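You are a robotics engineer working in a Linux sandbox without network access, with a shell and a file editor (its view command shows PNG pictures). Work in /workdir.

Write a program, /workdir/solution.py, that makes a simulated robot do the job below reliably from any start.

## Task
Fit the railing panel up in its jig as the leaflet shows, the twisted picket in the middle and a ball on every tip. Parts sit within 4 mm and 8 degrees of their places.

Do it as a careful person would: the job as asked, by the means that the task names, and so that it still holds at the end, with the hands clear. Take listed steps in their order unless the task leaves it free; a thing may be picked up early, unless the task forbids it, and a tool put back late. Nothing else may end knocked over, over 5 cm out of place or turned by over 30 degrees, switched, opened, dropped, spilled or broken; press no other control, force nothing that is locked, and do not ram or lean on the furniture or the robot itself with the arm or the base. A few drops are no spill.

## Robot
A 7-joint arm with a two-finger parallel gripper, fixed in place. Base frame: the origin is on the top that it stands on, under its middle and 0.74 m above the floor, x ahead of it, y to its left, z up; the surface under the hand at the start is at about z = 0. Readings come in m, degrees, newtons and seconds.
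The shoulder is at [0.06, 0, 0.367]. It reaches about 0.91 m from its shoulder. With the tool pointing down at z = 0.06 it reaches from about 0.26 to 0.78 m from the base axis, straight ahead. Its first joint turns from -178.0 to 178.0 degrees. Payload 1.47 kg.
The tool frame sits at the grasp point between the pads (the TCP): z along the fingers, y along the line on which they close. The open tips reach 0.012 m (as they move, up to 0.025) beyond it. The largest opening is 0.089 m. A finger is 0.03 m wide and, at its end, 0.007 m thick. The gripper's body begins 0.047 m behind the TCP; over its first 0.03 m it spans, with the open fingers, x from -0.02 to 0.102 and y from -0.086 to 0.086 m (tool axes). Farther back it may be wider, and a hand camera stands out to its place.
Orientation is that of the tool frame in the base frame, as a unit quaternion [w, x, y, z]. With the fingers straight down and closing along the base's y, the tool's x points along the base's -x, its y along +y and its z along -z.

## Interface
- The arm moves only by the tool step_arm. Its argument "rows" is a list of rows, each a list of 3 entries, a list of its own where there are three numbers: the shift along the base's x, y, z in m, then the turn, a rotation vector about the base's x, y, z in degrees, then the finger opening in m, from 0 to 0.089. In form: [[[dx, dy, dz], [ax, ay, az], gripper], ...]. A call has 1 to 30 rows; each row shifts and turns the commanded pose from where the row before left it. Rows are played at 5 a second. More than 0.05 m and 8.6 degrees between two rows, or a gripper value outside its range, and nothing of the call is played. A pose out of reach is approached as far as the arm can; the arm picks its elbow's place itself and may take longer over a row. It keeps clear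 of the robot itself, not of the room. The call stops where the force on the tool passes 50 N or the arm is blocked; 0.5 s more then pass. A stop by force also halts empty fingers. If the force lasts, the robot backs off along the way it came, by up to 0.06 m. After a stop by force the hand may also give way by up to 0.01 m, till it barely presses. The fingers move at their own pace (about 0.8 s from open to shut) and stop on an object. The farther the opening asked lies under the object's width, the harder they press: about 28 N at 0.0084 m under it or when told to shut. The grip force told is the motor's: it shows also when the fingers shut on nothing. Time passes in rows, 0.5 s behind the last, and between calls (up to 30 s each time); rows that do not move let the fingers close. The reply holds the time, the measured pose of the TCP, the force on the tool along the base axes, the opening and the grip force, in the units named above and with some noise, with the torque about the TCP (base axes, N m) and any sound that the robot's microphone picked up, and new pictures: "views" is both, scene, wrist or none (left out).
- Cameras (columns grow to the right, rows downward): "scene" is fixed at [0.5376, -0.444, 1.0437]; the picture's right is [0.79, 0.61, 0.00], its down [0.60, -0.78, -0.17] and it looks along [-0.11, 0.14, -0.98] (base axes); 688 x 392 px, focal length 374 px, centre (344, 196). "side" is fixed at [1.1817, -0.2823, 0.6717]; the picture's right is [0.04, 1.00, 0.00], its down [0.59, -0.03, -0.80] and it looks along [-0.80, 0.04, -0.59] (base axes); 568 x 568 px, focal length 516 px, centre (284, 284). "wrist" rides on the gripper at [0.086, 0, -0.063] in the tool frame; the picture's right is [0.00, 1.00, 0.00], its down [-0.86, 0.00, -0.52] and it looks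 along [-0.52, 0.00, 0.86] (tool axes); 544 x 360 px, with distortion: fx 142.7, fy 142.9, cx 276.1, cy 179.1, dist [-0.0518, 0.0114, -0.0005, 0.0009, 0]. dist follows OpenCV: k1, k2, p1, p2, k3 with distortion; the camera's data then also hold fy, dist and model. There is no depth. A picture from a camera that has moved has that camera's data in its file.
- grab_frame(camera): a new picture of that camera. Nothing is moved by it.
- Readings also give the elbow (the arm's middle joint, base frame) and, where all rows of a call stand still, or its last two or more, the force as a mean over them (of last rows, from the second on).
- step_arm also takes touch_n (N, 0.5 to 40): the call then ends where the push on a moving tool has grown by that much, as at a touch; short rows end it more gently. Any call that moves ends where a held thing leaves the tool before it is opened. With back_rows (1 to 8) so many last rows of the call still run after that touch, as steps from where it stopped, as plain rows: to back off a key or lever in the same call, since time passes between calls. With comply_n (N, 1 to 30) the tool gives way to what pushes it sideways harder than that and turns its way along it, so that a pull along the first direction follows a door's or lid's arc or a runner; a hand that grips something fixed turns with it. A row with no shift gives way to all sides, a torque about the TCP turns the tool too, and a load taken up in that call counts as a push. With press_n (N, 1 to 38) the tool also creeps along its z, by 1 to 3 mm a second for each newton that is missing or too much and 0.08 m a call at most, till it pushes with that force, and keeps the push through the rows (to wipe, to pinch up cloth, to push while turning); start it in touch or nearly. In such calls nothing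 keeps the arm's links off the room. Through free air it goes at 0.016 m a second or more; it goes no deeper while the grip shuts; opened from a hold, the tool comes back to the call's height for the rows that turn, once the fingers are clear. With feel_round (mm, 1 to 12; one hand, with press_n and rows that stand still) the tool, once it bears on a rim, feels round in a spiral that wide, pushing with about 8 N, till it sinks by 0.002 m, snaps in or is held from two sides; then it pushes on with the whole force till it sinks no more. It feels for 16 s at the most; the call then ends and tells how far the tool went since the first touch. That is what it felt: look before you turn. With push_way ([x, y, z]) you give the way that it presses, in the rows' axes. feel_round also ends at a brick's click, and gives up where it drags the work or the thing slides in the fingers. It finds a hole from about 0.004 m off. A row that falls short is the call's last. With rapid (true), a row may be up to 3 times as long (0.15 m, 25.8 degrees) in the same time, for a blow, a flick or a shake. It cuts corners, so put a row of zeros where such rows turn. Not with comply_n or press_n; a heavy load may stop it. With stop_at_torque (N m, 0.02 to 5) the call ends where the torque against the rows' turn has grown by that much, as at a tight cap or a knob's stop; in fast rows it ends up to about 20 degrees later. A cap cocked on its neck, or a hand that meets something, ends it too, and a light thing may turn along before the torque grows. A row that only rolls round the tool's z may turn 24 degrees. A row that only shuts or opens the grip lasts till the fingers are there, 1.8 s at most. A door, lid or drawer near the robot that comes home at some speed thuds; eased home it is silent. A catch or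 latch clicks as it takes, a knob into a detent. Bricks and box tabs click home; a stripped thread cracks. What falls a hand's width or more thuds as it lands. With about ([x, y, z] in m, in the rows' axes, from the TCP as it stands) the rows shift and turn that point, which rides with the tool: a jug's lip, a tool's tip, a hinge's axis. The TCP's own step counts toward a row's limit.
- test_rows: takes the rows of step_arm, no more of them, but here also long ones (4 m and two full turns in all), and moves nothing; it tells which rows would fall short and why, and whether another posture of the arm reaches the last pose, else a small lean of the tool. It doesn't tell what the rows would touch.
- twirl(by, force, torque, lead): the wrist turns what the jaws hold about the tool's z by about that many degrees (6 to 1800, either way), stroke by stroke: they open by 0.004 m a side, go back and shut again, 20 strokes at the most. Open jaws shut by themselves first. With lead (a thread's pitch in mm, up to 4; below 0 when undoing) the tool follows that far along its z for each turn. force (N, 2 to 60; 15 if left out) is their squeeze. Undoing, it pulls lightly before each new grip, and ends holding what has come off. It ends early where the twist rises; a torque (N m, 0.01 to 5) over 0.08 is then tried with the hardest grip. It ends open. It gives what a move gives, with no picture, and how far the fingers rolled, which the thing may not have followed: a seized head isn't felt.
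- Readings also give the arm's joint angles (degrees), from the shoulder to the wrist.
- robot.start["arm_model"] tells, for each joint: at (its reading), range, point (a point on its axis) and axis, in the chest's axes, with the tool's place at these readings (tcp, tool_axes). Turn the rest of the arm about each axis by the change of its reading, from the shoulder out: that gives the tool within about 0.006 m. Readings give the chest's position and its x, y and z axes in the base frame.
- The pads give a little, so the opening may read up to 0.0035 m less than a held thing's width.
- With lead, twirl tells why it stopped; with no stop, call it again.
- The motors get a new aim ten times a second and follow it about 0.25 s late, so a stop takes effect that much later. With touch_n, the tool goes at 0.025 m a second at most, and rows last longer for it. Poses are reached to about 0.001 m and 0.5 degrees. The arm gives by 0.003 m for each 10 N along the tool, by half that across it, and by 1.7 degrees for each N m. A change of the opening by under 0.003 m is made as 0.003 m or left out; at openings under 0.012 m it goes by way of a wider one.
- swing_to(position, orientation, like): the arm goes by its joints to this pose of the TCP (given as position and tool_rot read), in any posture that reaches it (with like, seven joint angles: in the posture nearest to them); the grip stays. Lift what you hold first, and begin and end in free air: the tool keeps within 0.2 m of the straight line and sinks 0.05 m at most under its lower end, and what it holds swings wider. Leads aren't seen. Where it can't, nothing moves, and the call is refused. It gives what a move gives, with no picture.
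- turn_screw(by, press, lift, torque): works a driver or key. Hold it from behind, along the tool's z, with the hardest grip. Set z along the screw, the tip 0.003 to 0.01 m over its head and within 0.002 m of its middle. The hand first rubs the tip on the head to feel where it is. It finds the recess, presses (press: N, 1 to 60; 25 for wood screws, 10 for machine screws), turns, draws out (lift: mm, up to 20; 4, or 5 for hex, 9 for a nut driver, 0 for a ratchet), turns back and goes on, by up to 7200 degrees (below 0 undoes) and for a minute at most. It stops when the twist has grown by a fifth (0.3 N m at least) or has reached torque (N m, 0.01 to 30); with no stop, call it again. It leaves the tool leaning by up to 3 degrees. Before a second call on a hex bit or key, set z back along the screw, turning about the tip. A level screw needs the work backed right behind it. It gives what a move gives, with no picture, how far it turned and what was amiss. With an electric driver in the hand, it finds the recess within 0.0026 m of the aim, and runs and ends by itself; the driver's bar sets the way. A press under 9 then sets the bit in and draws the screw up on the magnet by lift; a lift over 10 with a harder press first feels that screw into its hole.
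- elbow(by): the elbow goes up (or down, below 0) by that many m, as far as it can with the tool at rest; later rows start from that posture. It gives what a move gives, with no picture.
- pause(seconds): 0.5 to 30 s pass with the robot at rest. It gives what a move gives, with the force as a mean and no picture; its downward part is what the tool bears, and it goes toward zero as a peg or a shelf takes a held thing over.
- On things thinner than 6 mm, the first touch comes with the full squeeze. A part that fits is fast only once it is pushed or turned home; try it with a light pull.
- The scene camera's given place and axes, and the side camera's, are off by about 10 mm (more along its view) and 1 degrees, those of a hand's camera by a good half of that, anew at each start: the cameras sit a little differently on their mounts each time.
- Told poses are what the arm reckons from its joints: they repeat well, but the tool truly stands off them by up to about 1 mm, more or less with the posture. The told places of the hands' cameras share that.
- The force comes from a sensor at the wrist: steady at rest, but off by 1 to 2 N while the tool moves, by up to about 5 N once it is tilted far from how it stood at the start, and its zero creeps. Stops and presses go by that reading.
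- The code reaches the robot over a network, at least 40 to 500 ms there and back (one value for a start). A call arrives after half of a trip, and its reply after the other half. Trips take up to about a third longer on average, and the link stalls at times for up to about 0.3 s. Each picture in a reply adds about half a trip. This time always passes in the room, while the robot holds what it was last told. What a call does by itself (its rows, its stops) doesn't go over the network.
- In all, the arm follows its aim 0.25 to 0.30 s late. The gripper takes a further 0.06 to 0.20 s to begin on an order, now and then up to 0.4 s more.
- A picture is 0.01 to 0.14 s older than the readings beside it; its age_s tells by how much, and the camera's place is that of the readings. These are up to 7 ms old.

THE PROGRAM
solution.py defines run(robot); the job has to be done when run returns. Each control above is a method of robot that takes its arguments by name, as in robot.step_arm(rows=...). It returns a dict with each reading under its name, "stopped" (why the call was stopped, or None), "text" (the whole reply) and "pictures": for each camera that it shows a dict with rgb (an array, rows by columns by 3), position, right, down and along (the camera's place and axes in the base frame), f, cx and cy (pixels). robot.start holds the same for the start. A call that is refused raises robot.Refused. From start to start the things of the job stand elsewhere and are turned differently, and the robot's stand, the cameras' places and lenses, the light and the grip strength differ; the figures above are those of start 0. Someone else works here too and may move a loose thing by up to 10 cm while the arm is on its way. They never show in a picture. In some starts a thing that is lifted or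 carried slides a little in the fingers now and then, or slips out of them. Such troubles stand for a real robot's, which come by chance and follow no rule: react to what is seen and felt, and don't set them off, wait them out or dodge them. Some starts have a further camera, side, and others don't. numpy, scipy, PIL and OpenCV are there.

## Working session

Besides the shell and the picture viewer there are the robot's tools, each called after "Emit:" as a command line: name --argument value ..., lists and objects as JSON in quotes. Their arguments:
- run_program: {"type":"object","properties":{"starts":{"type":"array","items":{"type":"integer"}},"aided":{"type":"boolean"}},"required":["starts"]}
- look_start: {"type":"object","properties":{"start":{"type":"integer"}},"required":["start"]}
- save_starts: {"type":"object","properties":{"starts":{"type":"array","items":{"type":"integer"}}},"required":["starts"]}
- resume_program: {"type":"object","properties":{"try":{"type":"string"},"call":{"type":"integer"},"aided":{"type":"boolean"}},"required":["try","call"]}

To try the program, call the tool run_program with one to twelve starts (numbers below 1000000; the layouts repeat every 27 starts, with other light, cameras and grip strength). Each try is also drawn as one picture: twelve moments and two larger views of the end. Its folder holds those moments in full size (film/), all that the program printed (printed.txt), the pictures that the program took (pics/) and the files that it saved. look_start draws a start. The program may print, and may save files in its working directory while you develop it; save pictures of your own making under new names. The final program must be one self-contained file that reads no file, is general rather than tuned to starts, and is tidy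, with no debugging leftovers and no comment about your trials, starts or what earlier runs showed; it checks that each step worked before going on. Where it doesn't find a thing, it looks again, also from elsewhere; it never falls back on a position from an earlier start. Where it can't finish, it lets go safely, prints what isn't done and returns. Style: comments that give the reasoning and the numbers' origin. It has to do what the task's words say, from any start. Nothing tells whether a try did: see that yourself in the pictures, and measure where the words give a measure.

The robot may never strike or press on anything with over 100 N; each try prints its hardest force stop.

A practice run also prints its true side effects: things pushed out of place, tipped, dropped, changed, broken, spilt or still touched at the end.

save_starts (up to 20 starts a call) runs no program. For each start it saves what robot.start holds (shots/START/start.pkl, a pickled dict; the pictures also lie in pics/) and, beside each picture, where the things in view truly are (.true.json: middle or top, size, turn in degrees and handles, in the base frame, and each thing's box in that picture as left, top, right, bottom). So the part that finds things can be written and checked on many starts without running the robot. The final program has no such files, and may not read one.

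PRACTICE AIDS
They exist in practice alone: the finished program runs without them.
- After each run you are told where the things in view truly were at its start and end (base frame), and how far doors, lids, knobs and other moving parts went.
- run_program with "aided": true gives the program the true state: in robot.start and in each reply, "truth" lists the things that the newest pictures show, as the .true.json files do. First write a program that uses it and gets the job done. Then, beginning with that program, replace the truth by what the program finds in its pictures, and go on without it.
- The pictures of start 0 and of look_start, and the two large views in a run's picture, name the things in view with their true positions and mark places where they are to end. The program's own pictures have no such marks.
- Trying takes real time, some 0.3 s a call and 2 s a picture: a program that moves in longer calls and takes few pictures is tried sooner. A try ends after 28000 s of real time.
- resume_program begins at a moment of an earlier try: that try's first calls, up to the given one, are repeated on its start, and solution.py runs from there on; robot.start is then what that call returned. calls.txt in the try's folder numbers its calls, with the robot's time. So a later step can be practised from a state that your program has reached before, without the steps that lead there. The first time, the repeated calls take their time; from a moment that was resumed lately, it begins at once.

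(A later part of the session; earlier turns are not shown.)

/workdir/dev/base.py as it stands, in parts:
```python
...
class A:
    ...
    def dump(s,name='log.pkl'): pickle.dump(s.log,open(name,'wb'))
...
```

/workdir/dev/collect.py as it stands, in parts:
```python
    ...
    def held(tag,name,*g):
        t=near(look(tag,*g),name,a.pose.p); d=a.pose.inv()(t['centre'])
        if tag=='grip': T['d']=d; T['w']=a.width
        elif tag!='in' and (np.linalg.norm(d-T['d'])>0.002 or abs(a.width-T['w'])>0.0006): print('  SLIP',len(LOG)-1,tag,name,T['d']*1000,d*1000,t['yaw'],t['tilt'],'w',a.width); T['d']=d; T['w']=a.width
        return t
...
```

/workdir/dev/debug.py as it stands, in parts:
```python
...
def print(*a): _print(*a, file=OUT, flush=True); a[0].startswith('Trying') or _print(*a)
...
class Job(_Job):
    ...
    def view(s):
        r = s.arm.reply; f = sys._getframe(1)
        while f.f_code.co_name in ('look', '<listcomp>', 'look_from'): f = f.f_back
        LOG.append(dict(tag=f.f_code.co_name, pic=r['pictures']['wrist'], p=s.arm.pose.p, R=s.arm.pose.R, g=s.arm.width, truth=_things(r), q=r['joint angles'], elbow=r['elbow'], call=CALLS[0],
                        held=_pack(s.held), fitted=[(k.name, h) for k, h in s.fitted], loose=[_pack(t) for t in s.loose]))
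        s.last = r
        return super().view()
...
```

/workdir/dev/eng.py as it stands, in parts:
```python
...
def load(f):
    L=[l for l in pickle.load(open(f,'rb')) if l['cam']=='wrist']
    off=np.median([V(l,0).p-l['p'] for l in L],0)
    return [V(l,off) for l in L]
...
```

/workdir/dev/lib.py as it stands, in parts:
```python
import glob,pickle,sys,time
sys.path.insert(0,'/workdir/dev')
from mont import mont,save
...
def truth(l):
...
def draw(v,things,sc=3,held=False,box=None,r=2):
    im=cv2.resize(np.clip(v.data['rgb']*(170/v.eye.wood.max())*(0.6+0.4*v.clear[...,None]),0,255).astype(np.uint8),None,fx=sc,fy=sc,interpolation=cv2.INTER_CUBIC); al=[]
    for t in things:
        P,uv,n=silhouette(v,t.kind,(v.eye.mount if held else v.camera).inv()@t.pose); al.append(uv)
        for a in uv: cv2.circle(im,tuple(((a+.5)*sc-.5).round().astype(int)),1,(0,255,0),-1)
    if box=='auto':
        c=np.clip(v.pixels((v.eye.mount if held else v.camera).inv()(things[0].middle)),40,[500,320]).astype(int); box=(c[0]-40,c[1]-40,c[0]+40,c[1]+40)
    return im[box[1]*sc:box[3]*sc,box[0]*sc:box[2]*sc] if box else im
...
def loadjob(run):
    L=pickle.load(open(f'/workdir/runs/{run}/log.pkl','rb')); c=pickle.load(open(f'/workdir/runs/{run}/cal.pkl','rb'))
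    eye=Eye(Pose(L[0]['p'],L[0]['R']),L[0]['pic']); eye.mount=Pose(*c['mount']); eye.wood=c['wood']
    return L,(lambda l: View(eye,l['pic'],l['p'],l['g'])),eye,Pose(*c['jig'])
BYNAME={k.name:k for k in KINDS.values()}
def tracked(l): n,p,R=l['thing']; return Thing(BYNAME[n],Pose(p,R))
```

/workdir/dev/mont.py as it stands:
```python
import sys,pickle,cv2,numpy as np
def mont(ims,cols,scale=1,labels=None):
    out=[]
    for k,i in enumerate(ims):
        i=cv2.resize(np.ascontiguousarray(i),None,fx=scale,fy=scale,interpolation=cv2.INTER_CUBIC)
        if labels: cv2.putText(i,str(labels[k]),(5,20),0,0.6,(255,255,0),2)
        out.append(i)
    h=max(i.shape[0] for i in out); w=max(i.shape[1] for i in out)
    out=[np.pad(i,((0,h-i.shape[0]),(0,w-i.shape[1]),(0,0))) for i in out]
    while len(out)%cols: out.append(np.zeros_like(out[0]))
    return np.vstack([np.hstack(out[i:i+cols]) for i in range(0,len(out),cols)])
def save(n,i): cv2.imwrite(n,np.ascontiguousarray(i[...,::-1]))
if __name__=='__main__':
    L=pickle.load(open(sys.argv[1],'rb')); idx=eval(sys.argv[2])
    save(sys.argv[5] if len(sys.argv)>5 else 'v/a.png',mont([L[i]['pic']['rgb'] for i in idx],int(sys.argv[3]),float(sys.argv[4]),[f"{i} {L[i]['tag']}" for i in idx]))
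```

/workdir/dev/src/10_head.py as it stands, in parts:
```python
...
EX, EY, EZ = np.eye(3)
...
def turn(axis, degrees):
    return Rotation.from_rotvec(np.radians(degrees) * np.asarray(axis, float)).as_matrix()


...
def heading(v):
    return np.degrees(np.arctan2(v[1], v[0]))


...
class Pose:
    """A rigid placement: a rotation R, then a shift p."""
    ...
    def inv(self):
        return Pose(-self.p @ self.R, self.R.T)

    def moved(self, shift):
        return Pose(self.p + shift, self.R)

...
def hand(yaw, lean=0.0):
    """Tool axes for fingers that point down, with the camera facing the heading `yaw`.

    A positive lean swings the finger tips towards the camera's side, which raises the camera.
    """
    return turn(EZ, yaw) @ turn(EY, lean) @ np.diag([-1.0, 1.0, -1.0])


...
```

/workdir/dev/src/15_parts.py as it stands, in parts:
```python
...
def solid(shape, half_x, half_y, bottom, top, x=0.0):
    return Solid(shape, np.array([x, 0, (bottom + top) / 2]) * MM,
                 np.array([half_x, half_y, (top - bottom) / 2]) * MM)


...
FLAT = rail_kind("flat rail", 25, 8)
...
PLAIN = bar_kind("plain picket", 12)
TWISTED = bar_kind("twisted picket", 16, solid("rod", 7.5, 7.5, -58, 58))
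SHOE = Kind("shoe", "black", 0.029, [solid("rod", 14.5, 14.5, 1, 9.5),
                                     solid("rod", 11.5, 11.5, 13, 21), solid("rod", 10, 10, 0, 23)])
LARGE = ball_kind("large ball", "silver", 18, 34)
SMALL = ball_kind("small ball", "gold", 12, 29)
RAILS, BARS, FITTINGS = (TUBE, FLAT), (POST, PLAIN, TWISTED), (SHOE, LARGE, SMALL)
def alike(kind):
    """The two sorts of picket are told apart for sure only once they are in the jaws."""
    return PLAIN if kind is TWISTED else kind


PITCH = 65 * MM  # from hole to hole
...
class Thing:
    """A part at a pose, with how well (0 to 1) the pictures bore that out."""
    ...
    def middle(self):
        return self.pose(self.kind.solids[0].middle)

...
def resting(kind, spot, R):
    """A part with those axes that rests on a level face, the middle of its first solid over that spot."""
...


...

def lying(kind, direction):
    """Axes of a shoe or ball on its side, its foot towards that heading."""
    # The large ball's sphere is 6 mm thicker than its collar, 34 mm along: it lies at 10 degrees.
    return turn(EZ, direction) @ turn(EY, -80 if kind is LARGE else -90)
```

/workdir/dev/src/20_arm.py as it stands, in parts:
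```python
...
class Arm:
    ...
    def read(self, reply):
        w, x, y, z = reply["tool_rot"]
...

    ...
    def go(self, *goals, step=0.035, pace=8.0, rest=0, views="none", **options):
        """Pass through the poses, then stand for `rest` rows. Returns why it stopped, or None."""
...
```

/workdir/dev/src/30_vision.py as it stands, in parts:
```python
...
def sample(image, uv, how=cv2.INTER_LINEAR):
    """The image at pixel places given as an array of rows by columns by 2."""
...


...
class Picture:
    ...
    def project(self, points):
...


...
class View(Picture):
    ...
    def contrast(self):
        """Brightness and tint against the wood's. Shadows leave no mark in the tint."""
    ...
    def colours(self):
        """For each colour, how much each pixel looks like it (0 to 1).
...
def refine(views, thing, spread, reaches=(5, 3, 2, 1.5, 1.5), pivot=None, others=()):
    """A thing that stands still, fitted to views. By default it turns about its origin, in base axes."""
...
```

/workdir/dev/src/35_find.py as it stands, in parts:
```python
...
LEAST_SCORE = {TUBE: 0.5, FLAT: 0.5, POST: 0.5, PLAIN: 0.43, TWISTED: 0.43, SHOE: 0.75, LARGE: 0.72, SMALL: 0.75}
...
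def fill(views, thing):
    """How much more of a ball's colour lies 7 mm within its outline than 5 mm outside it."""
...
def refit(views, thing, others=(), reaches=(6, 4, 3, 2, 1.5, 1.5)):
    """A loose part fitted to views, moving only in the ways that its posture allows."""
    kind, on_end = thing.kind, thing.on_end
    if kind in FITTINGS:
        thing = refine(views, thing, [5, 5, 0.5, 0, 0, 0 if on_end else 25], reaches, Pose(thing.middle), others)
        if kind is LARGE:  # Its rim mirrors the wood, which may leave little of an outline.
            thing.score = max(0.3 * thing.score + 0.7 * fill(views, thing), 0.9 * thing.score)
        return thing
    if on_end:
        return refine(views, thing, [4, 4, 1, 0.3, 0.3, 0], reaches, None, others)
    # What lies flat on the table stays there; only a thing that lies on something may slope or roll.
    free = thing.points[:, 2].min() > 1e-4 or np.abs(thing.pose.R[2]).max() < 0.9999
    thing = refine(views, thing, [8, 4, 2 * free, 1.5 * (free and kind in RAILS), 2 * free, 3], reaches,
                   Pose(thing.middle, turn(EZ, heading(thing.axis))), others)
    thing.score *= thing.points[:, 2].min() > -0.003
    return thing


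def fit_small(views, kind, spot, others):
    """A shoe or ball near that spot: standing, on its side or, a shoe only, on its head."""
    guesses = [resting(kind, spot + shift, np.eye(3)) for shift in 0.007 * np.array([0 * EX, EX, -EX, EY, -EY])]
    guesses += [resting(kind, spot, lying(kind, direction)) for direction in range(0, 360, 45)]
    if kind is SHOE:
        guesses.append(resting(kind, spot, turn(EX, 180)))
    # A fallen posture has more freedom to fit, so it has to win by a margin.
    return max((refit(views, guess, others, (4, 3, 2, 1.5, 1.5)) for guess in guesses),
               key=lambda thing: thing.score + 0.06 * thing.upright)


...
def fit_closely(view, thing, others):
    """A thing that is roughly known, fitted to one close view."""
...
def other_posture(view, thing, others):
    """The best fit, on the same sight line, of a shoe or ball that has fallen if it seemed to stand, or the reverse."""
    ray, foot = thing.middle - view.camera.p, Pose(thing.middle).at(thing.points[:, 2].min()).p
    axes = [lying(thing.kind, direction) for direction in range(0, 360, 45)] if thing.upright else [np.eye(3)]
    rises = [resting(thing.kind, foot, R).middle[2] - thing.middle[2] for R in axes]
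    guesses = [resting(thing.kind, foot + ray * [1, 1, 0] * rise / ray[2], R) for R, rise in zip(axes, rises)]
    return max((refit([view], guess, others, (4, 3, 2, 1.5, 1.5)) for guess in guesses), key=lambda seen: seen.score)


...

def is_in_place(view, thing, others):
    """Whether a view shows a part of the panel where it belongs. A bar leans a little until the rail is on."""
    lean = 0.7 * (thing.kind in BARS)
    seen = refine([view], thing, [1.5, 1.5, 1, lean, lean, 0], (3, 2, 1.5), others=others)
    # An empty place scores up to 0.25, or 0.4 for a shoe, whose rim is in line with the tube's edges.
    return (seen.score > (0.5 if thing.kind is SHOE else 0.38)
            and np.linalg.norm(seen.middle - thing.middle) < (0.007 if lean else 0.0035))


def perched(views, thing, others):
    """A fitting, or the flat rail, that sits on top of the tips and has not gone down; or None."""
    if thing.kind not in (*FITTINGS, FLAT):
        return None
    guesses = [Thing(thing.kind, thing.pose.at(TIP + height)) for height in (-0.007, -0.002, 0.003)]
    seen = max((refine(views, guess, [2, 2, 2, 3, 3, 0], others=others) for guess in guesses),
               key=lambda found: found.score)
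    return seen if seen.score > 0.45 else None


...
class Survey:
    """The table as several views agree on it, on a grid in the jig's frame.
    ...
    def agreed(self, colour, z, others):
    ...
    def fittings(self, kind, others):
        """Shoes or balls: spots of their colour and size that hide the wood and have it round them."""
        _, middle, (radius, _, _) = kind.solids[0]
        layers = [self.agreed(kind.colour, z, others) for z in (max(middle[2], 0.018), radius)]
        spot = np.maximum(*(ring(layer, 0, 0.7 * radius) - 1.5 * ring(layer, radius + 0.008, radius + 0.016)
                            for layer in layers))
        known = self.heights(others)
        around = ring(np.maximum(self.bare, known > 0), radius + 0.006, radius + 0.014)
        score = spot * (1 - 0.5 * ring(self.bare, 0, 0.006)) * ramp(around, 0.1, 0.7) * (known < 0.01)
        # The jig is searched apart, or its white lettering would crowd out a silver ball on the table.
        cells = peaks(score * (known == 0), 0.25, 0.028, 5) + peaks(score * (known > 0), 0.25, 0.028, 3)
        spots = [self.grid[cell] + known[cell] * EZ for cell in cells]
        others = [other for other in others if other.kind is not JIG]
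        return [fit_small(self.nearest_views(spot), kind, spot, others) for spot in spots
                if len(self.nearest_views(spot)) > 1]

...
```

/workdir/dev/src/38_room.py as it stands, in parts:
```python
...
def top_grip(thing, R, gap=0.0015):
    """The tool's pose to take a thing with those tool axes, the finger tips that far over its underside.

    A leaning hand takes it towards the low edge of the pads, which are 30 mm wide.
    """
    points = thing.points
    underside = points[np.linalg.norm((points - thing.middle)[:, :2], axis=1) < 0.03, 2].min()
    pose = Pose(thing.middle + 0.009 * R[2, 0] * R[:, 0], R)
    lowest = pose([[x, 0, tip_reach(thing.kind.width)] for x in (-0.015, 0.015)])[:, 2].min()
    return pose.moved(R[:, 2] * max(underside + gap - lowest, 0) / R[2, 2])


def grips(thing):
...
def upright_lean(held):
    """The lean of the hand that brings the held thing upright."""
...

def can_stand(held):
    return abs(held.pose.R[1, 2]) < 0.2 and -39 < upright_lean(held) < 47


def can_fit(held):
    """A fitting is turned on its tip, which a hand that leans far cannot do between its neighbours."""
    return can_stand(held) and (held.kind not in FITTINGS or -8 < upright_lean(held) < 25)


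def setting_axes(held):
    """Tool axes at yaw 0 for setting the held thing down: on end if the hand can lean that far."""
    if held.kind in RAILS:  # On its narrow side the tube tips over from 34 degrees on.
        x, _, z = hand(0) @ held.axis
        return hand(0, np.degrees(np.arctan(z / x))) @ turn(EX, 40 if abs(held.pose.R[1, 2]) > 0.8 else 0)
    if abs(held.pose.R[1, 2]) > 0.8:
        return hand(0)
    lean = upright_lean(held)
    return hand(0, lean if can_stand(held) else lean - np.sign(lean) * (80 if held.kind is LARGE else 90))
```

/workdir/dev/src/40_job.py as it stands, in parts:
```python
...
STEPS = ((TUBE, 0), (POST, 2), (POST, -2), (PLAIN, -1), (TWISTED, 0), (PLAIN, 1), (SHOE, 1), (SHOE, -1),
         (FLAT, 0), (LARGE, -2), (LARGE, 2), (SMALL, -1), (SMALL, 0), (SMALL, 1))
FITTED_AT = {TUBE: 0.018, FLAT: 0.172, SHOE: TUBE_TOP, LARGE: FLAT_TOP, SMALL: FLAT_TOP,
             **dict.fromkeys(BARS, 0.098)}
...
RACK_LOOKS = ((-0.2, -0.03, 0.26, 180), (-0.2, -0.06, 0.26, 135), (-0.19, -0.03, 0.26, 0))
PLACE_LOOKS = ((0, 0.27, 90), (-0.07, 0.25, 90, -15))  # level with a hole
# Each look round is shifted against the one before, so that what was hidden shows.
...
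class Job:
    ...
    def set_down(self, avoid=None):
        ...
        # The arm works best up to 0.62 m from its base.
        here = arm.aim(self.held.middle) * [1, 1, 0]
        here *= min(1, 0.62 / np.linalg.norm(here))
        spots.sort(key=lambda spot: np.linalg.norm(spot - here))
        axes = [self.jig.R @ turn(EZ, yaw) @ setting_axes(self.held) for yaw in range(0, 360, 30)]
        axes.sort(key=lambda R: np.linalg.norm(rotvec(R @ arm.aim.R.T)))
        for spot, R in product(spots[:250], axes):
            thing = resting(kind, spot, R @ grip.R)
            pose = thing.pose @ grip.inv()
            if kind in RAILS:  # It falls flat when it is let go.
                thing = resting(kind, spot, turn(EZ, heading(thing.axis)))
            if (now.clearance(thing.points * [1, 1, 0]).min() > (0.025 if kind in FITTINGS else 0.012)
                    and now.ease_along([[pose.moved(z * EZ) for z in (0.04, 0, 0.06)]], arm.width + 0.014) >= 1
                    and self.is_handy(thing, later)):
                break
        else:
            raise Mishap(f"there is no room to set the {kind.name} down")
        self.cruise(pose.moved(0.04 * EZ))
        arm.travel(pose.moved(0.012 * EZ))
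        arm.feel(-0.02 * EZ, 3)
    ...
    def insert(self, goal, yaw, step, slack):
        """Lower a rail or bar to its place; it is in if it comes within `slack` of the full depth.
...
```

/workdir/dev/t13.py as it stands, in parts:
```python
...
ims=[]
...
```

View /tmp/a.png

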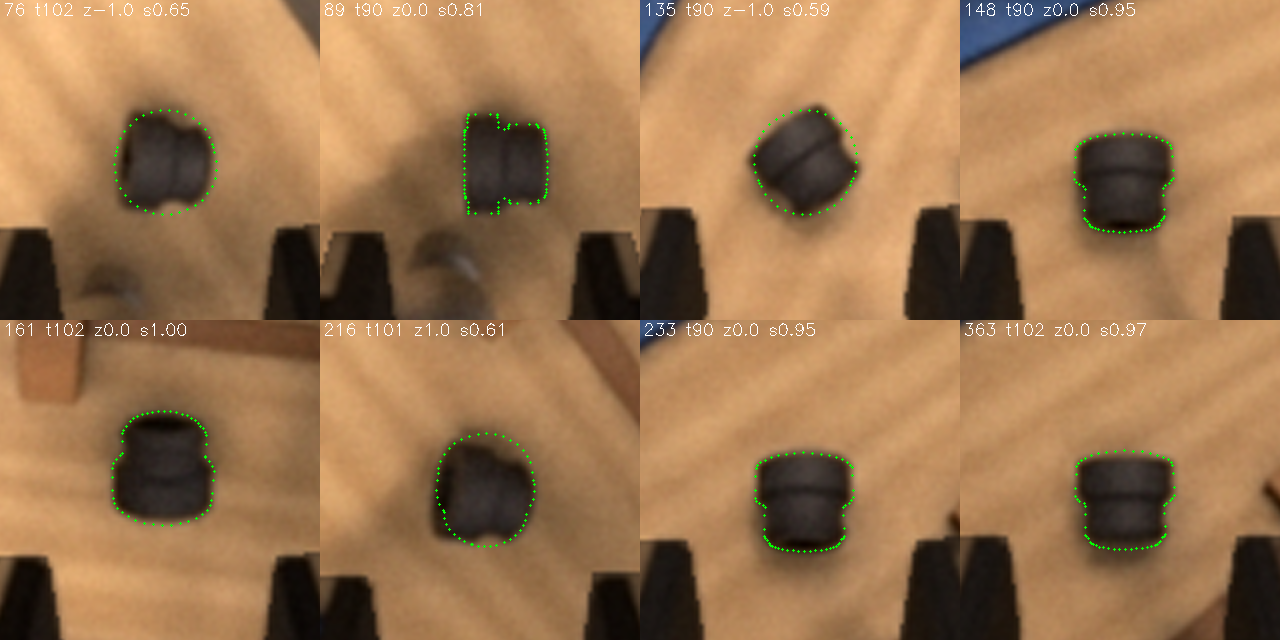

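```bash
cd /workdir/dev; export OMP_NUM_THREADS=1; cat > /tmp/e3.py <<'EOF'
import sys; sys.path.insert(0,'/workdir/dev'); from ed import *
sub(P,'''[solid("rod", 14.5, 14.5, 1, 9.5),
                                     solid("rod", 11.5, 11.5, 13, 21), solid("rod", 10, 10, 0, 23)])''','''[solid("rod", 10, 10, 0, 23),
                                     solid("rod", 14.5, 14.5, 1, 9.5), solid("rod", 11.5, 11.5, 13, 21)])''')
cut(P,'''def lying(kind, direction):''',None,'''def lying(kind, direction):
    """Axes of a shoe or ball on its side, its foot towards that heading."""
    # The large ball's sphere is 6 mm thicker than its collar, 34 mm along, which raises it by 10 degrees.
    # A shoe rests on its flange alone, or 12 degrees farther over with its head down too.
    return turn(EZ, direction) @ turn(EY, {LARGE: -80, SMALL: -90, SHOE: -96}[kind])


def rests(kind):
    """The ways a shoe or ball can rest: standing, on its side or, a shoe only, on its head."""
    return [np.eye(3), *(lying(kind, direction) for direction in range(0, 360, 45))] + [turn(EX, 180)] * (kind is SHOE)


''')
sub(F,'''        thing = refine(views, thing, [5, 5, 0.5, 0, 0, 0 if on_end else 25], reaches, Pose(thing.middle), others)''',
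'''        spread = [5, 5, 0.5, 0, 0, 0] if on_end else [5, 5, 0.5, 0, 5 * (kind is SHOE), 25]
        thing = refine(views, thing, spread, reaches, pivot, others)''')
sub(F,'''    kind, on_end = thing.kind, thing.on_end
''','''    kind, on_end, pivot = thing.kind, thing.on_end, Pose(thing.middle, turn(EZ, heading(thing.axis)))
''')
sub(F,'''    thing = refine(views, thing, [8, 4, 2 * free, 1.5 * (free and kind in RAILS), 2 * free, 3], reaches,
                   Pose(thing.middle, turn(EZ, heading(thing.axis))), others)''','''    thing = refine(views, thing, [8, 4, 2 * free, 1.5 * (free and kind in RAILS), 2 * free, 3], reaches, pivot, others)''')
cut(F,'''    """A shoe or ball near that spot''','''    # A fallen posture has more''','''    """A shoe or ball near that spot, in whichever way it rests."""
    guesses = [resting(kind, spot, R) for R in rests(kind)]
    guesses += [resting(kind, spot + 0.007 * way, np.eye(3)) for way in (EX, -EX, EY, -EY)]
''')
sub(F,'''    """The best fit, on the same sight line, of a shoe or ball that has fallen if it seemed to stand, or the reverse."""''','''    """The best fit, on the same sight line, of a shoe or ball that rests in another way."""''')
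sub(F,'''    axes = [lying(thing.kind, direction) for direction in range(0, 360, 45)] if thing.upright else [np.eye(3)]''','''    axes = [R for R in rests(thing.kind) if R[:, 2] @ thing.axis < 0.5]''')
sub(F,'''        _, middle, (radius, _, _) = kind.solids[0]
        layers = [self.agreed(kind.colour, z, others) for z in (max(middle[2], 0.018), radius)]''','''        radius = kind.width / 2
        layers = [self.agreed(kind.colour, z, others) for z in (max(kind.solids[0].middle[2], 0.018), radius)]''')
sub(R,'''    pose = Pose(thing.middle + 0.009 * R[2, 0] * R[:, 0], R)
''','''    pose = Pose(thing.middle + 0.009 * R[2, 0] * R[:, 0], R)
    if thing.kind in FITTINGS and abs(thing.axis @ R[:, 1]) > 0.8:  # end to end
        across = (points - thing.middle) @ R[:, 1]
        pose = pose.moved((across.min() + across.max()) / 2 * R[:, 1])
''')
EOF
python3 /tmp/e3.py; cat > t32.py <<'EOF'
from lib import *
import os
from multiprocessing import Pool
def centre(t): return t.pose([0,0,{SHOE:.0115,LARGE:.026,SMALL:.0205}.get(t.kind,0)])
def one(run):
    L,mk,eye,jig=loadjob(run); out=[]; st=[]
    for i,l in enumerate(L):
        if 'thing' not in l or not l['truth'] or l['tag']!='approach': continue
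        th=tracked(l)
        if th.kind not in FITTINGS: continue
        ts=[t for t in truth(l) if t.kind is th.kind]
        if not ts: continue
        t=min(ts,key=lambda t:np.linalg.norm(t.t['centre']-centre(th))); v=mk(l); own=fit_closely(v,th,[]); alt=other_posture(v,own,[])
        if np.linalg.norm(t.t['centre']-centre(th))>.02: continue
        ok=lambda x: abs(np.degrees(np.arccos(np.clip(x.pose.R[2,2],-1,1)))-t.t['tilt'])<20
        switch=alt.score>max(own.score+.18,LEAST_SCORE[th.kind]); st.append((th.kind.name,ok(own),switch))
        if not ok(own) or alt.score>own.score+.08: out.append('%s %d %s tilt %d %s own %.2f alt %.2f %s %s e%.0f'%(run,i,th.kind.name,t.t['tilt'],'RIGHT' if ok(own) else 'WRONG',own.score,alt.score,'SWITCH' if switch else '','altok' if ok(alt) else '',np.linalg.norm(centre(alt)-t.t['centre'])*1000))
    return out,st
if __name__=='__main__':
    cv2.setNumThreads(1); R=Pool(2).map(one,[r for r in sorted(os.listdir('/workdir/runs')) if r>=sys.argv[1] and os.path.exists(f'/workdir/runs/{r}/cal.pkl')],1)
    for o,_ in R:
        for l in o: print(l)
    print(sorted(Counter(s for _,x in R for s in x).items()))
EOF
python3 t32.py 027 | tail -40; python3 t29.py shoe | tail -20
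```

```text
029_start10 19 large ball tilt 0 WRONG own 0.34 alt 1.03 SWITCH altok e2
029_start10 20 large ball tilt 0 WRONG own 0.37 alt 1.01 SWITCH altok e2
029_start10 22 large ball tilt 0 WRONG own 0.65 alt 1.00 SWITCH altok e1
029_start10 23 large ball tilt 0 WRONG own 0.55 alt 0.99 SWITCH altok e1
029_start23 19 large ball tilt 0 WRONG own 0.52 alt 1.02 SWITCH altok e1
029_start23 20 large ball tilt 0 WRONG own 0.39 alt 1.04 SWITCH altok e1
029_start23 22 large ball tilt 0 WRONG own 0.54 alt 0.93 SWITCH altok e1
029_start23 23 large ball tilt 0 WRONG own 0.58 alt 0.95 SWITCH altok e1
029_start23 74 large ball tilt 79 WRONG own 0.79 alt 1.03 SWITCH altok e1
029_start23 75 large ball tilt 79 WRONG own 0.31 alt 1.00 SWITCH altok e3
029_start23 114 large ball tilt 79 RIGHT own 0.60 alt 0.98 SWITCH altok e5
030_start0 75 shoe tilt 102 WRONG own 0.73 alt 1.00 SWITCH altok e1
030_start0 76 shoe tilt 102 WRONG own 0.65 alt 1.00 SWITCH altok e1
030_start0 134 shoe tilt 90 WRONG own 0.76 alt 1.00 SWITCH altok e2
030_start0 135 shoe tilt 90 WRONG own 0.59 alt 0.96 SWITCH altok e2
030_start0 215 shoe tilt 101 WRONG own 0.73 alt 1.00 SWITCH altok e2
030_start0 216 shoe tilt 101 WRONG own 0.61 alt 1.00 SWITCH altok e2
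030_start0 375 shoe tilt 102 WRONG own 0.63 alt 0.83 SWITCH altok e1
030_start0 376 shoe tilt 102 WRONG own 0.55 alt 0.86 SWITCH altok e1
030_start0 417 shoe tilt 90 WRONG own 0.74 alt 0.98 SWITCH altok e2
030_start0 418 shoe tilt 90 WRONG own 0.57 alt 0.95 SWITCH altok e2
030_start0 443 shoe tilt 102 WRONG own 0.70 alt 1.00 SWITCH altok e2
030_start0 444 shoe tilt 102 WRONG own 0.56 alt 1.00 SWITCH altok e2
030_start0 486 shoe tilt 102 WRONG own 0.66 alt 0.83  altok e1
030_start0 487 shoe tilt 102 WRONG own 0.53 alt 0.89 SWITCH altok e1
030_start0 499 shoe tilt 90 WRONG own 0.58 alt 0.89 SWITCH altok e1
030_start0 500 shoe tilt 90 WRONG own 0.50 alt 0.89 SWITCH altok e1
030_start0 567 shoe tilt 102 WRONG own 0.64 alt 1.00 SWITCH altok e1
030_start0 568 shoe tilt 102 WRONG own 0.59 alt 1.00 SWITCH altok e2
030_start0 583 shoe tilt 102 WRONG own 0.63 alt 1.00 SWITCH altok e1
030_start0 584 shoe tilt 102 WRONG own 0.64 alt 1.00 SWITCH altok e1
030_start0 595 shoe tilt 102 WRONG own 0.66 alt 1.00 SWITCH altok e1
030_start0 638 shoe tilt 102 WRONG own 0.66 alt 1.00 SWITCH altok e2
[(('large ball', np.False_, np.True_), 10), (('large ball', np.True_, np.False_), 77), (('large ball', np.True_, np.True_), 1), (('shoe', np.False_, np.False_), 1), (('shoe', np.False_, np.True_), 21), (('shoe', np.True_, np.False_), 123), (('small ball', np.True_, np.False_), 51)]
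lowest [87.1 87.7 87.7 88.6 88.9 89.2]
75 rounds; standing ok 40/40, fallen ok 39/39
```

```bash
cd /workdir/dev; export OMP_NUM_THREADS=1; cat > /tmp/e4.py <<'EOF'
import sys; sys.path.insert(0,'/workdir/dev'); from ed import *
cut(R,'''def can_stand(held):''','''def can_fit''','''def can_stand(held):
    """The hand can lean from -39 to 47 degrees; a shoe is squat, and drops on its foot from 40 degrees off."""
    return abs(held.pose.R[1, 2]) < 0.2 and (-55 if held.kind is SHOE else -39) < upright_lean(held) < 47


''')
cut(R,'''    lean = upright_lean(held)
    return hand(0, lean if can_stand''',None,'''    lean = upright_lean(held)
    if not can_stand(held):
        lean -= np.sign(lean) * (80 if held.kind is LARGE else 90)
    # A shoe is so low that the camera would meet the table at more than -15 degrees.
    return hand(0, max(lean, -15) if held.kind is SHOE else lean)


def tumbled(thing):
    """A thing as it comes to rest once it is let go: a rail falls flat, and a shoe on its foot or its side."""
    kind, spot, axis = thing.kind, thing.middle * [1, 1, 0], thing.axis
    if kind in RAILS:
        return resting(kind, spot, turn(EZ, heading(axis)))
    if kind is not SHOE:
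        return thing
    if axis[2] > 0.7:  # It pivots on the edge of its flange.
        return resting(kind, spot - 0.015 * axis * [1, 1, 0], np.eye(3))
    return resting(kind, spot, lying(kind, heading(-axis)))
''')
sub(J,'''            pose = thing.pose @ grip.inv()
            if kind in RAILS:  # It falls flat when it is let go.
                thing = resting(kind, spot, turn(EZ, heading(thing.axis)))
''','''            pose, thing = thing.pose @ grip.inv(), tumbled(thing)
''')
EOF
python3 /tmp/e4.py; cat > t36.py <<'EOF'
# in-place scores, present and absent
from lib import *
import os
from multiprocessing import Pool
def centre(t): return t.pose([0,0,{SHOE:.0115,LARGE:.026,SMALL:.0205}.get(t.kind,0)])
def one(run):
    L,mk,eye,jig=loadjob(run); st=[]
    ip=lambda k,h: Thing(k,jig@Pose([PITCH*h,0,FITTED_AT[k]]))
    for i,l in enumerate(L):
        if l['tag']!='inspect' or not l['truth']: continue
        q=jig.inv()(l['p']); hole=int(round(q[0]/PITCH)); fitted={(BYNAME[n],h) for n,h in l['fitted']}; v=mk(l)
        for step in STEPS:
            kind=step[0]
            if step[1]!=hole or kind not in FITTINGS or (kind is not SHOE and (FLAT,0) not in fitted) or (kind is SHOE and ((PLAIN,hole) not in fitted or (FLAT,0) in fitted)): continue
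            th=ip(*step); others=[ip(*s) for s in fitted if s[0] in BARS and s[1]!=hole]
            d=min([np.linalg.norm(centre(th)-t.t['centre']) for t in truth(l) if t.kind is kind]+[1])
            seen=refine([v],th,[1.5,1.5,1,0,0,0],(3,2,1.5),others=others)
            st.append((kind.name,d<.003,q[1]<-.03,seen.score,np.linalg.norm(seen.middle-th.middle)*1000,MEASURE(v,th,seen,others),run,i,d))
    return st
def MEASURE(v,th,seen,others):
    if th.kind is SHOE:
        # black on the flange's two ends
        P=th.pose([[x,y,z] for x in(-.0115,.0115) for y in (-.004,0,.004) for z in (.004,.009)])
        return sample(v.colours['black'],v.project(P)[None])[0].mean()
    return fill([v],seen)
if __name__=='__main__':
    cv2.setNumThreads(1); R=[s for x in Pool(2).map(one,[r for r in sorted(os.listdir('/workdir/runs')) if r>=sys.argv[1] and os.path.exists(f'/workdir/runs/{r}/cal.pkl')],1) for s in x]
    pickle.dump(R,open('/tmp/ip.pkl','wb'))
    for k in sorted({r[:3] for r in R}):
        a=np.array([r[3:6] for r in R if r[:3]==k]); print(k[0],'present' if k[1] else 'absent','second' if k[2] else 'first',len(a),'score',np.percentile(a[:,0],[0,10,90,100])*100,'d',np.percentile(a[:,1],[0,50,100]),'m',np.percentile(a[:,2],[0,10,90,100])*100)
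EOF
python3 t36.py 022
```

```text
large ball present first 19 score [34.2 37.  86.2 91.5] d [0.3 0.6 1.1] m [ 4.1  4.6 84.5 87.5]
large ball present second 4 score [42.  43.6 47.8 47.9] d [0.2 0.3 0.6] m [-4.4 -3.3  0.1  0.1]
shoe absent first 58 score [ 4.1 20.  45.5 52.2] d [0.2 2.3 5.7] m [ 0.  20.  51.1 54. ]
shoe absent second 45 score [ 6.1 28.2 39.4 41.2] d [0.3 3.4 5.1] m [22.5 77.3 84.4 85.8]
shoe present first 13 score [51.3 53.  81.8 85. ] d [0.1 1.3 2.4] m [ 96.4  98.3 100.  100. ]
shoe present second 1 score [61.6 61.6 61.6 61.6] d [2.3 2.3 2.3] m [98.7 98.7 98.7 98.7]
small ball absent first 44 score [ 6.8  7.2 10.5 11.5] d [0.2 0.6 2.5] m [0. 0. 0. 0.]
small ball absent second 38 score [ 5.8 11.4 15.6 17.6] d [0.3 1.3 2.2] m [0. 0. 0. 0.]
small ball present first 26 score [88.2 88.2 94.1 96.1] d [0.3 0.9 1.3] m [57.5 60.6 86.7 87.3]
```

```bash
cd /workdir/dev; export OMP_NUM_THREADS=1; cat > t37.py <<'EOF'
from lib import *
R=pickle.load(open('/tmp/ip.pkl','rb')); ims=[]
def pick(name,present,second,key,n): return sorted([r for r in R if r[:3]==(name,present,second)],key=key)[:n]
P=pick('shoe',True,False,lambda r:r[3],2)+pick('shoe',False,False,lambda r:-r[3],1)+pick('shoe',False,False,lambda r:r[3],1)+pick('shoe',True,True,lambda r:r[3],1)+pick('large ball',True,False,lambda r:r[3],2)+pick('large ball',True,True,lambda r:r[3],1)+pick('large ball',True,False,lambda r:-r[3],2)
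for r in P:
    L,mk,eye,jig=loadjob(r[6]); l=L[r[7]]; v=mk(l); k=BYNAME[r[0]]; h=round(jig.inv()(l['p'])[0]/PITCH); t=Thing(k,jig@Pose([PITCH*h,0,FITTED_AT[k]]))
    c=v.project(t.middle).astype(int); w=25 if k is SHOE else 50
    im=draw(v,[t],250//(2*w) if k is SHOE else 5,box=(c[0]-w,c[1]-w,c[0]+w,c[1]+w)); im=cv2.resize(im,(250,250),interpolation=cv2.INTER_AREA); cv2.putText(im,'%s %s %.2f'%(r[6][4:],'in' if r[1] else 'out',r[3]),(3,15),0,.5,(255,255,0),1); ims.append(im)
cv2.imwrite('/tmp/a.png',np.vstack([np.hstack(ims[i:i+5]) for i in range(0,len(ims),5)])[...,::-1])
EOF
python3 t37.py
```

```text
(no output)
```

View /tmp/a.png

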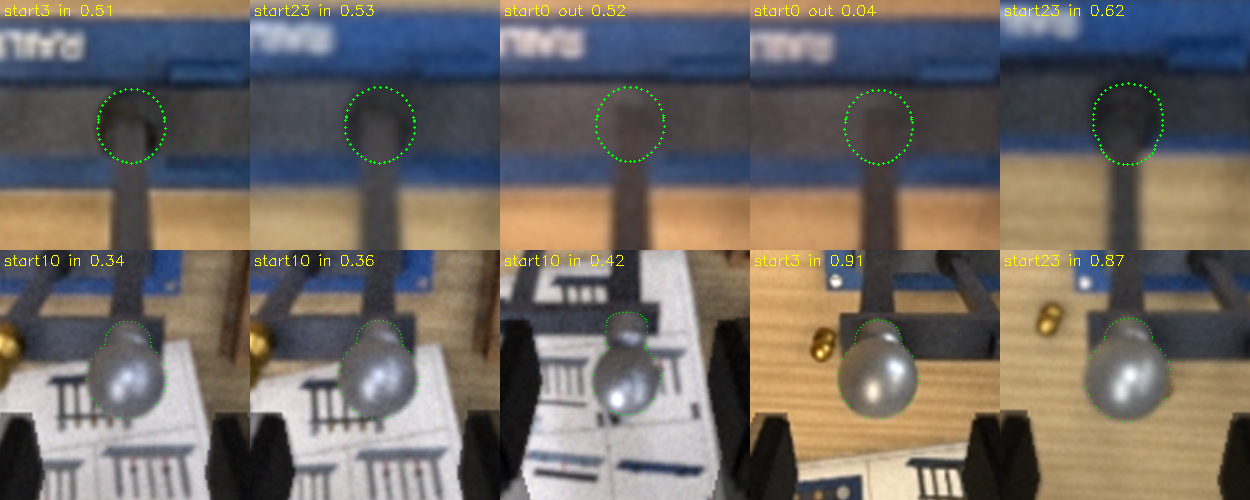

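```bash
cd /workdir/dev; export OMP_NUM_THREADS=1; python3 - <<'EOF'
import re
s=open('t36.py').read()
i=s.index("        P=th.pose("); j=s.index("    return fill([v]")
s=s[:i]+'''        P=th.pose([[[x,y,z] for y in (-.004,0,.004)] for x,z in((-.0115,.01),(.0115,.01),(-.023,0),(.023,0))])
        b=sample(v.contrast[...,0],v.project(P)).mean(1); return b[:2].sum()/b[2:].sum()
'''+s[j:]
open('t36.py','w').write(s)
EOF
python3 t36.py 022 | grep shoe
```

```text
shoe absent first 58 score [ 4.1 20.  45.5 52.2] d [0.2 2.3 5.7] m [ 92.   94.5  98.3 104.2]
shoe absent second 45 score [ 6.1 28.2 39.4 41.2] d [0.3 3.4 5.1] m [ 94.3  95.6 100.6 104.7]
shoe present first 13 score [51.3 53.  81.8 85. ] d [0.1 1.3 2.4] m [48.7 51.1 64.9 68.7]
shoe present second 1 score [61.6 61.6 61.6 61.6] d [2.3 2.3 2.3] m [71.3 71.3 71.3 71.3]
```

```bash
cd /workdir/dev; export OMP_NUM_THREADS=1; cat > /tmp/e5.py <<'EOF'
import sys; sys.path.insert(0,'/workdir/dev'); from ed import *
cut(F,'''def is_in_place(view, thing, others):''','''def perched(''','''def is_in_place(view, thing, others):
    """Whether a view shows a part of the panel where it belongs."""
    if thing.kind is SHOE:  # Its outline is lost against the tube, but its flange is only 0.5 to 0.7 as bright.
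        flange, tube = (sample(view.contrast[..., 0], view.project(thing.pose(
            [list(product((-x, x), (-0.004, 0, 0.004), [z]))]))).mean() for x, z in ((0.0115, 0.01), (0.023, 0)))
        return flange < 0.82 * tube
    lean = 0.7 * (thing.kind in BARS)  # A bar leans a little until the rail is on.
    seen = refine([view], thing, [1.5, 1.5, 1, lean, lean, 0], (3, 2, 1.5), others=others)
    # An empty place scores up to 0.25.
    return seen.score > 0.38 and np.linalg.norm(seen.middle - thing.middle) < (0.007 if lean else 0.0035)


''')
sub(J,"PLACE_LOOKS = ((0, 0.27, 90), (-0.07, 0.25, 90, -15))  # level with a hole","PLACE_LOOKS = ((0, 0.27, 90), (0.04, 0.28, 90), (-0.07, 0.25, 90, -15))  # level with a hole")
EOF
python3 /tmp/e5.py; cd ..; grep "c39[0-9] \|c4[0-9][0-9] \|c5[01][0-9] " runs/030_start3/dbg.txt | cut -c1-150; cat > dev/t38.py <<'EOF'
# tracked views: t38 run i1 i2 ...
from lib import *
L,mk,eye,jig=loadjob(sys.argv[1]); ims=[]
for i in map(int,sys.argv[2:]):
    l=L[i]; v=mk(l); ts=[fit_closely(v,tracked(l),[])] if 'thing' in l else []
    im=draw(v,ts,2)[:620,170:930].copy(); cv2.putText(im,'%d %s'%(i,l['tag']),(3,15),0,.6,(255,255,0),1); ims.append(cv2.resize(im,None,fx=.66,fy=.66,interpolation=cv2.INTER_AREA))
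    if ts: print(i,[(t.t['centre'],t.t['yaw'],t.t['tilt']) for t in truth(l) if alike(t.kind) is alike(ts[0].kind)][:2],ts[0].middle*1000,l['p']*1000)
n=min(3,len(ims)); ims+=[0*ims[0]]*(-len(ims)%n)
cv2.imwrite('/tmp/a.png',np.vstack([np.hstack(ims[i:i+n]) for i in range(0,len(ims),n)])[...,::-1])
EOF
cd dev; python3 t38.py 030_start3 97 98 108
```

```text
[c391 v96]    inplace 0.62 shoe [-0.   0.4  0.1]
[c391 v96] FETCH t=805 flat [ 347 -471  11](z0.78 h175) 0.78 cost 5 [ 347 -471   25] y175 l0
[c395 v97]    track 0.63 holes 0.55 roll -38 d [-0.3  0.5  0.4] err[0.3 0.7 0.7] tilt 39
[c396 v98]    track 0.63 holes 0.48 roll -38 d [-0.3 -0.3  0.1] err[-0.   0.4  0.8] tilt 39
[c419 v106] ROUND 7s kept 5 of 5; missing 0; flat [ 346 -471  12](z0.78 h176) 0.63
[c419 v106] FETCH t=854 flat [ 346 -471  12](z0.78 h176) 0.63 cost 13 [ 346 -471   26] y356 l0
[c423 v107]    track 0.69 holes 0.37 roll -38 d [-0.9 -0.  -0.1] err[-0.7  0.2  0.6] tilt 39
[c424 v108]    track 0.67 holes 0.40 roll -38 d [ 0.1 -0.2  0.1] err[-0.6 -0.   0.7] tilt 39
[c446 v116] ROUND 6s kept 5 of 5; missing 0; flat [ 347 -471  11](z0.78 h176) 0.70
[c446 v116] FETCH t=912 flat [ 347 -471  11](z0.78 h176) 0.70 cost 33 [ 342 -471   29] y176 l28
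[c446 v116] RAKE [ 361 -479   46] y176 l0
[c451 v117]    track 0.66 holes 0.60 roll -37 d [-0.9  0.6  0.6] err[-0.3  0.4  0.4] tilt 39
[c452 v118]    track 0.66 holes 0.53 roll -38 d [0.4 0.2 0.2] err[0.1 0.6 0.7] tilt 39
[c479 v126] ROUND 6s kept 5 of 5; missing 0; flat [ 286 -470  11](z0.84 h176) 0.55
[c479 v126] FETCH t=983 flat [ 286 -470  11](z0.84 h176) 0.55 cost 5 [ 286 -470   26] y176 l0
[c479 v126] RAKE [ 299 -494   46] y176 l0
[c483 v127]    track 0.73 holes 0.66 roll -2 d [-0.2 -1.4 -1.6] err[-0.5 -1.  -0.5] tilt 31
[c484 v128]    track 0.64 holes 0.61 roll -36 d [0.  1.3 1.1] err[-0.4  0.3  0.6] tilt 31
[c511 v136] ROUND 6s kept 5 of 5; missing 0; flat [ 294 -418  17] 0.90
[c511 v136] FETCH t=1056 flat [ 294 -418  17] 0.90 cost 5 [ 294 -418   36] y177 l0
[c515 v137]    track 0.95 holes 0.90 roll -0 d [-0.1  0.6 -1.3] err[-0.2  0.1  1.2] tilt 4
[c516 v138]    track 0.91 holes 0.85 roll 0 d [-0.  -0.2 -0.1] err[-0.2 -0.1  1.1] tilt 4
[c518 v139]    track 0.88 holes 0.81 roll -0 d [0.2 0.2 0.7] err[-0.   0.   1.9] tilt 4
[c519 v139]    width 24.8
97 [([0.346, -0.471, 0.011], -4.0, 39)] [ 346.  -470.3   11.7] [ 346.5 -470.8  145.4]
98 [([0.346, -0.471, 0.011], -4.0, 39)] [ 345.8 -470.6   11.8] [ 346.7 -470.2   85.5]
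108 [([0.346, -0.471, 0.011], -4.0, 39)] [ 345.6 -471.    11.7] [ 345.4 -470.8   85.7]
```

View /tmp/a.png

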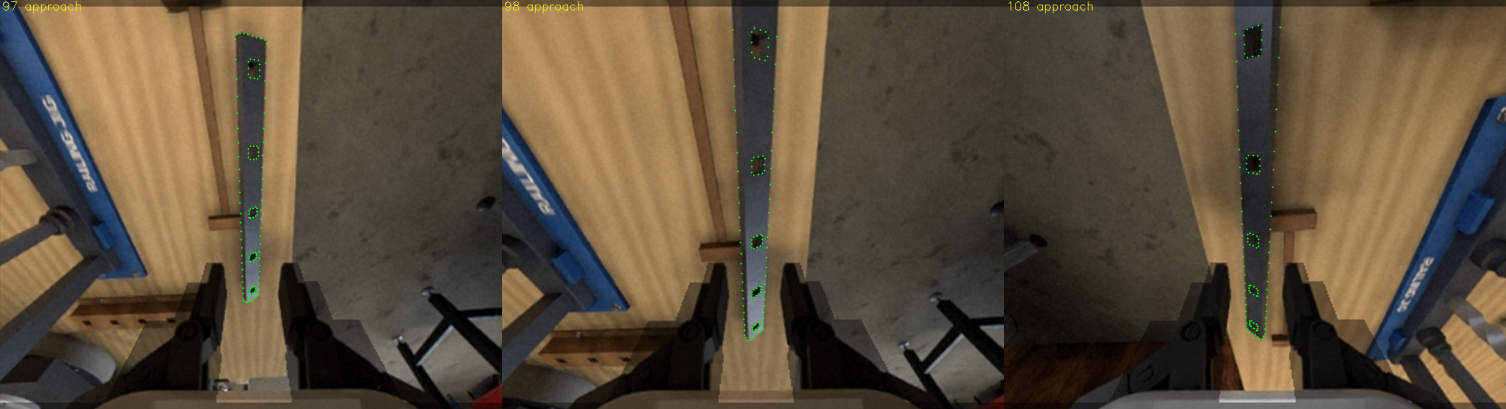

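```bash
cd /workdir/dev; export OMP_NUM_THREADS=1; cat > t39.py <<'EOF'
from lib import *
ims=[]
for run in sys.argv[1:]:
    L,mk,eye,jig=loadjob(run); V=[mk(l) for l in L[6:14]]; S=Survey(V,jig); H=[];Li=[];W=[]
    for v in V:
        q=v.rgb/eye.wood; hue=np.log((q[...,2]+.03)/(q[...,0]+.03)); g=np.log((q[...,1]+.03)/(q[...,0]+.03)); uv=v.project(S.grid)
        seen=sample(v.clear,uv)>.99; H.append(np.where(seen,sample(hue.astype('f'),uv),np.nan)); Li.append(np.where(seen,sample(g.astype('f'),uv),np.nan))
    import warnings; warnings.simplefilter('ignore')
    c=(slice(30,240),slice(40,420))
    a=np.nan_to_num(np.nanmedian(H,0))[c]; b=np.nan_to_num(np.nanmax(Li,0))[c]
    f=lambda x,s: cv2.applyColorMap(np.clip(128+x*128/s,0,255).astype(np.uint8),cv2.COLORMAP_TURBO)[::-1]
    ims.append(np.hstack([f(a,.3),f(b,.2),cv2.cvtColor((S.bare[c][::-1]*255).astype(np.uint8),cv2.COLOR_GRAY2BGR)]))
cv2.imwrite('/tmp/a.png',np.vstack(ims))
EOF
python3 t39.py 030_start3 030_start0 030_start10 022_start12 022_start1
```

```text
Traceback (most recent call last):
  File "/workdir/dev/t39.py", line 4, in <module>
    L,mk,eye,jig=loadjob(run); V=[mk(l) for l in L[6:14]]; S=Survey(V,jig); H=[];Li=[];W=[]
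                 ~~~~~~~^^^^^
  File "/workdir/dev/lib.py", line 32, in loadjob
    L=pickle.load(open(f'/workdir/runs/{run}/log.pkl','rb')); c=pickle.load(open(f'/workdir/runs/{run}/cal.pkl','rb'))
                                                                            ~~~~^^^^^^^^^^^^^^^^^^^^^^^^^^^^^^^^^^^^^
FileNotFoundError: [Errno 2] No such file or directory: '/workdir/runs/022_start12/cal.pkl'
```

View /tmp/a.png

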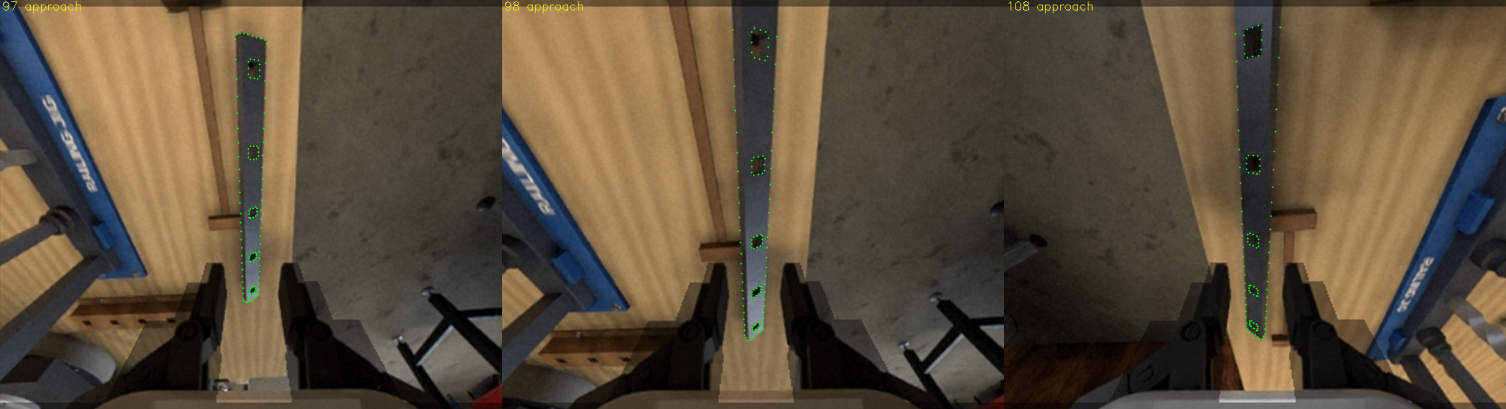

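```bash
cd /workdir/dev; export OMP_NUM_THREADS=1; python3 t39.py 030_start3 030_start0 030_start10 030_start23
```

```text
(no output)
```

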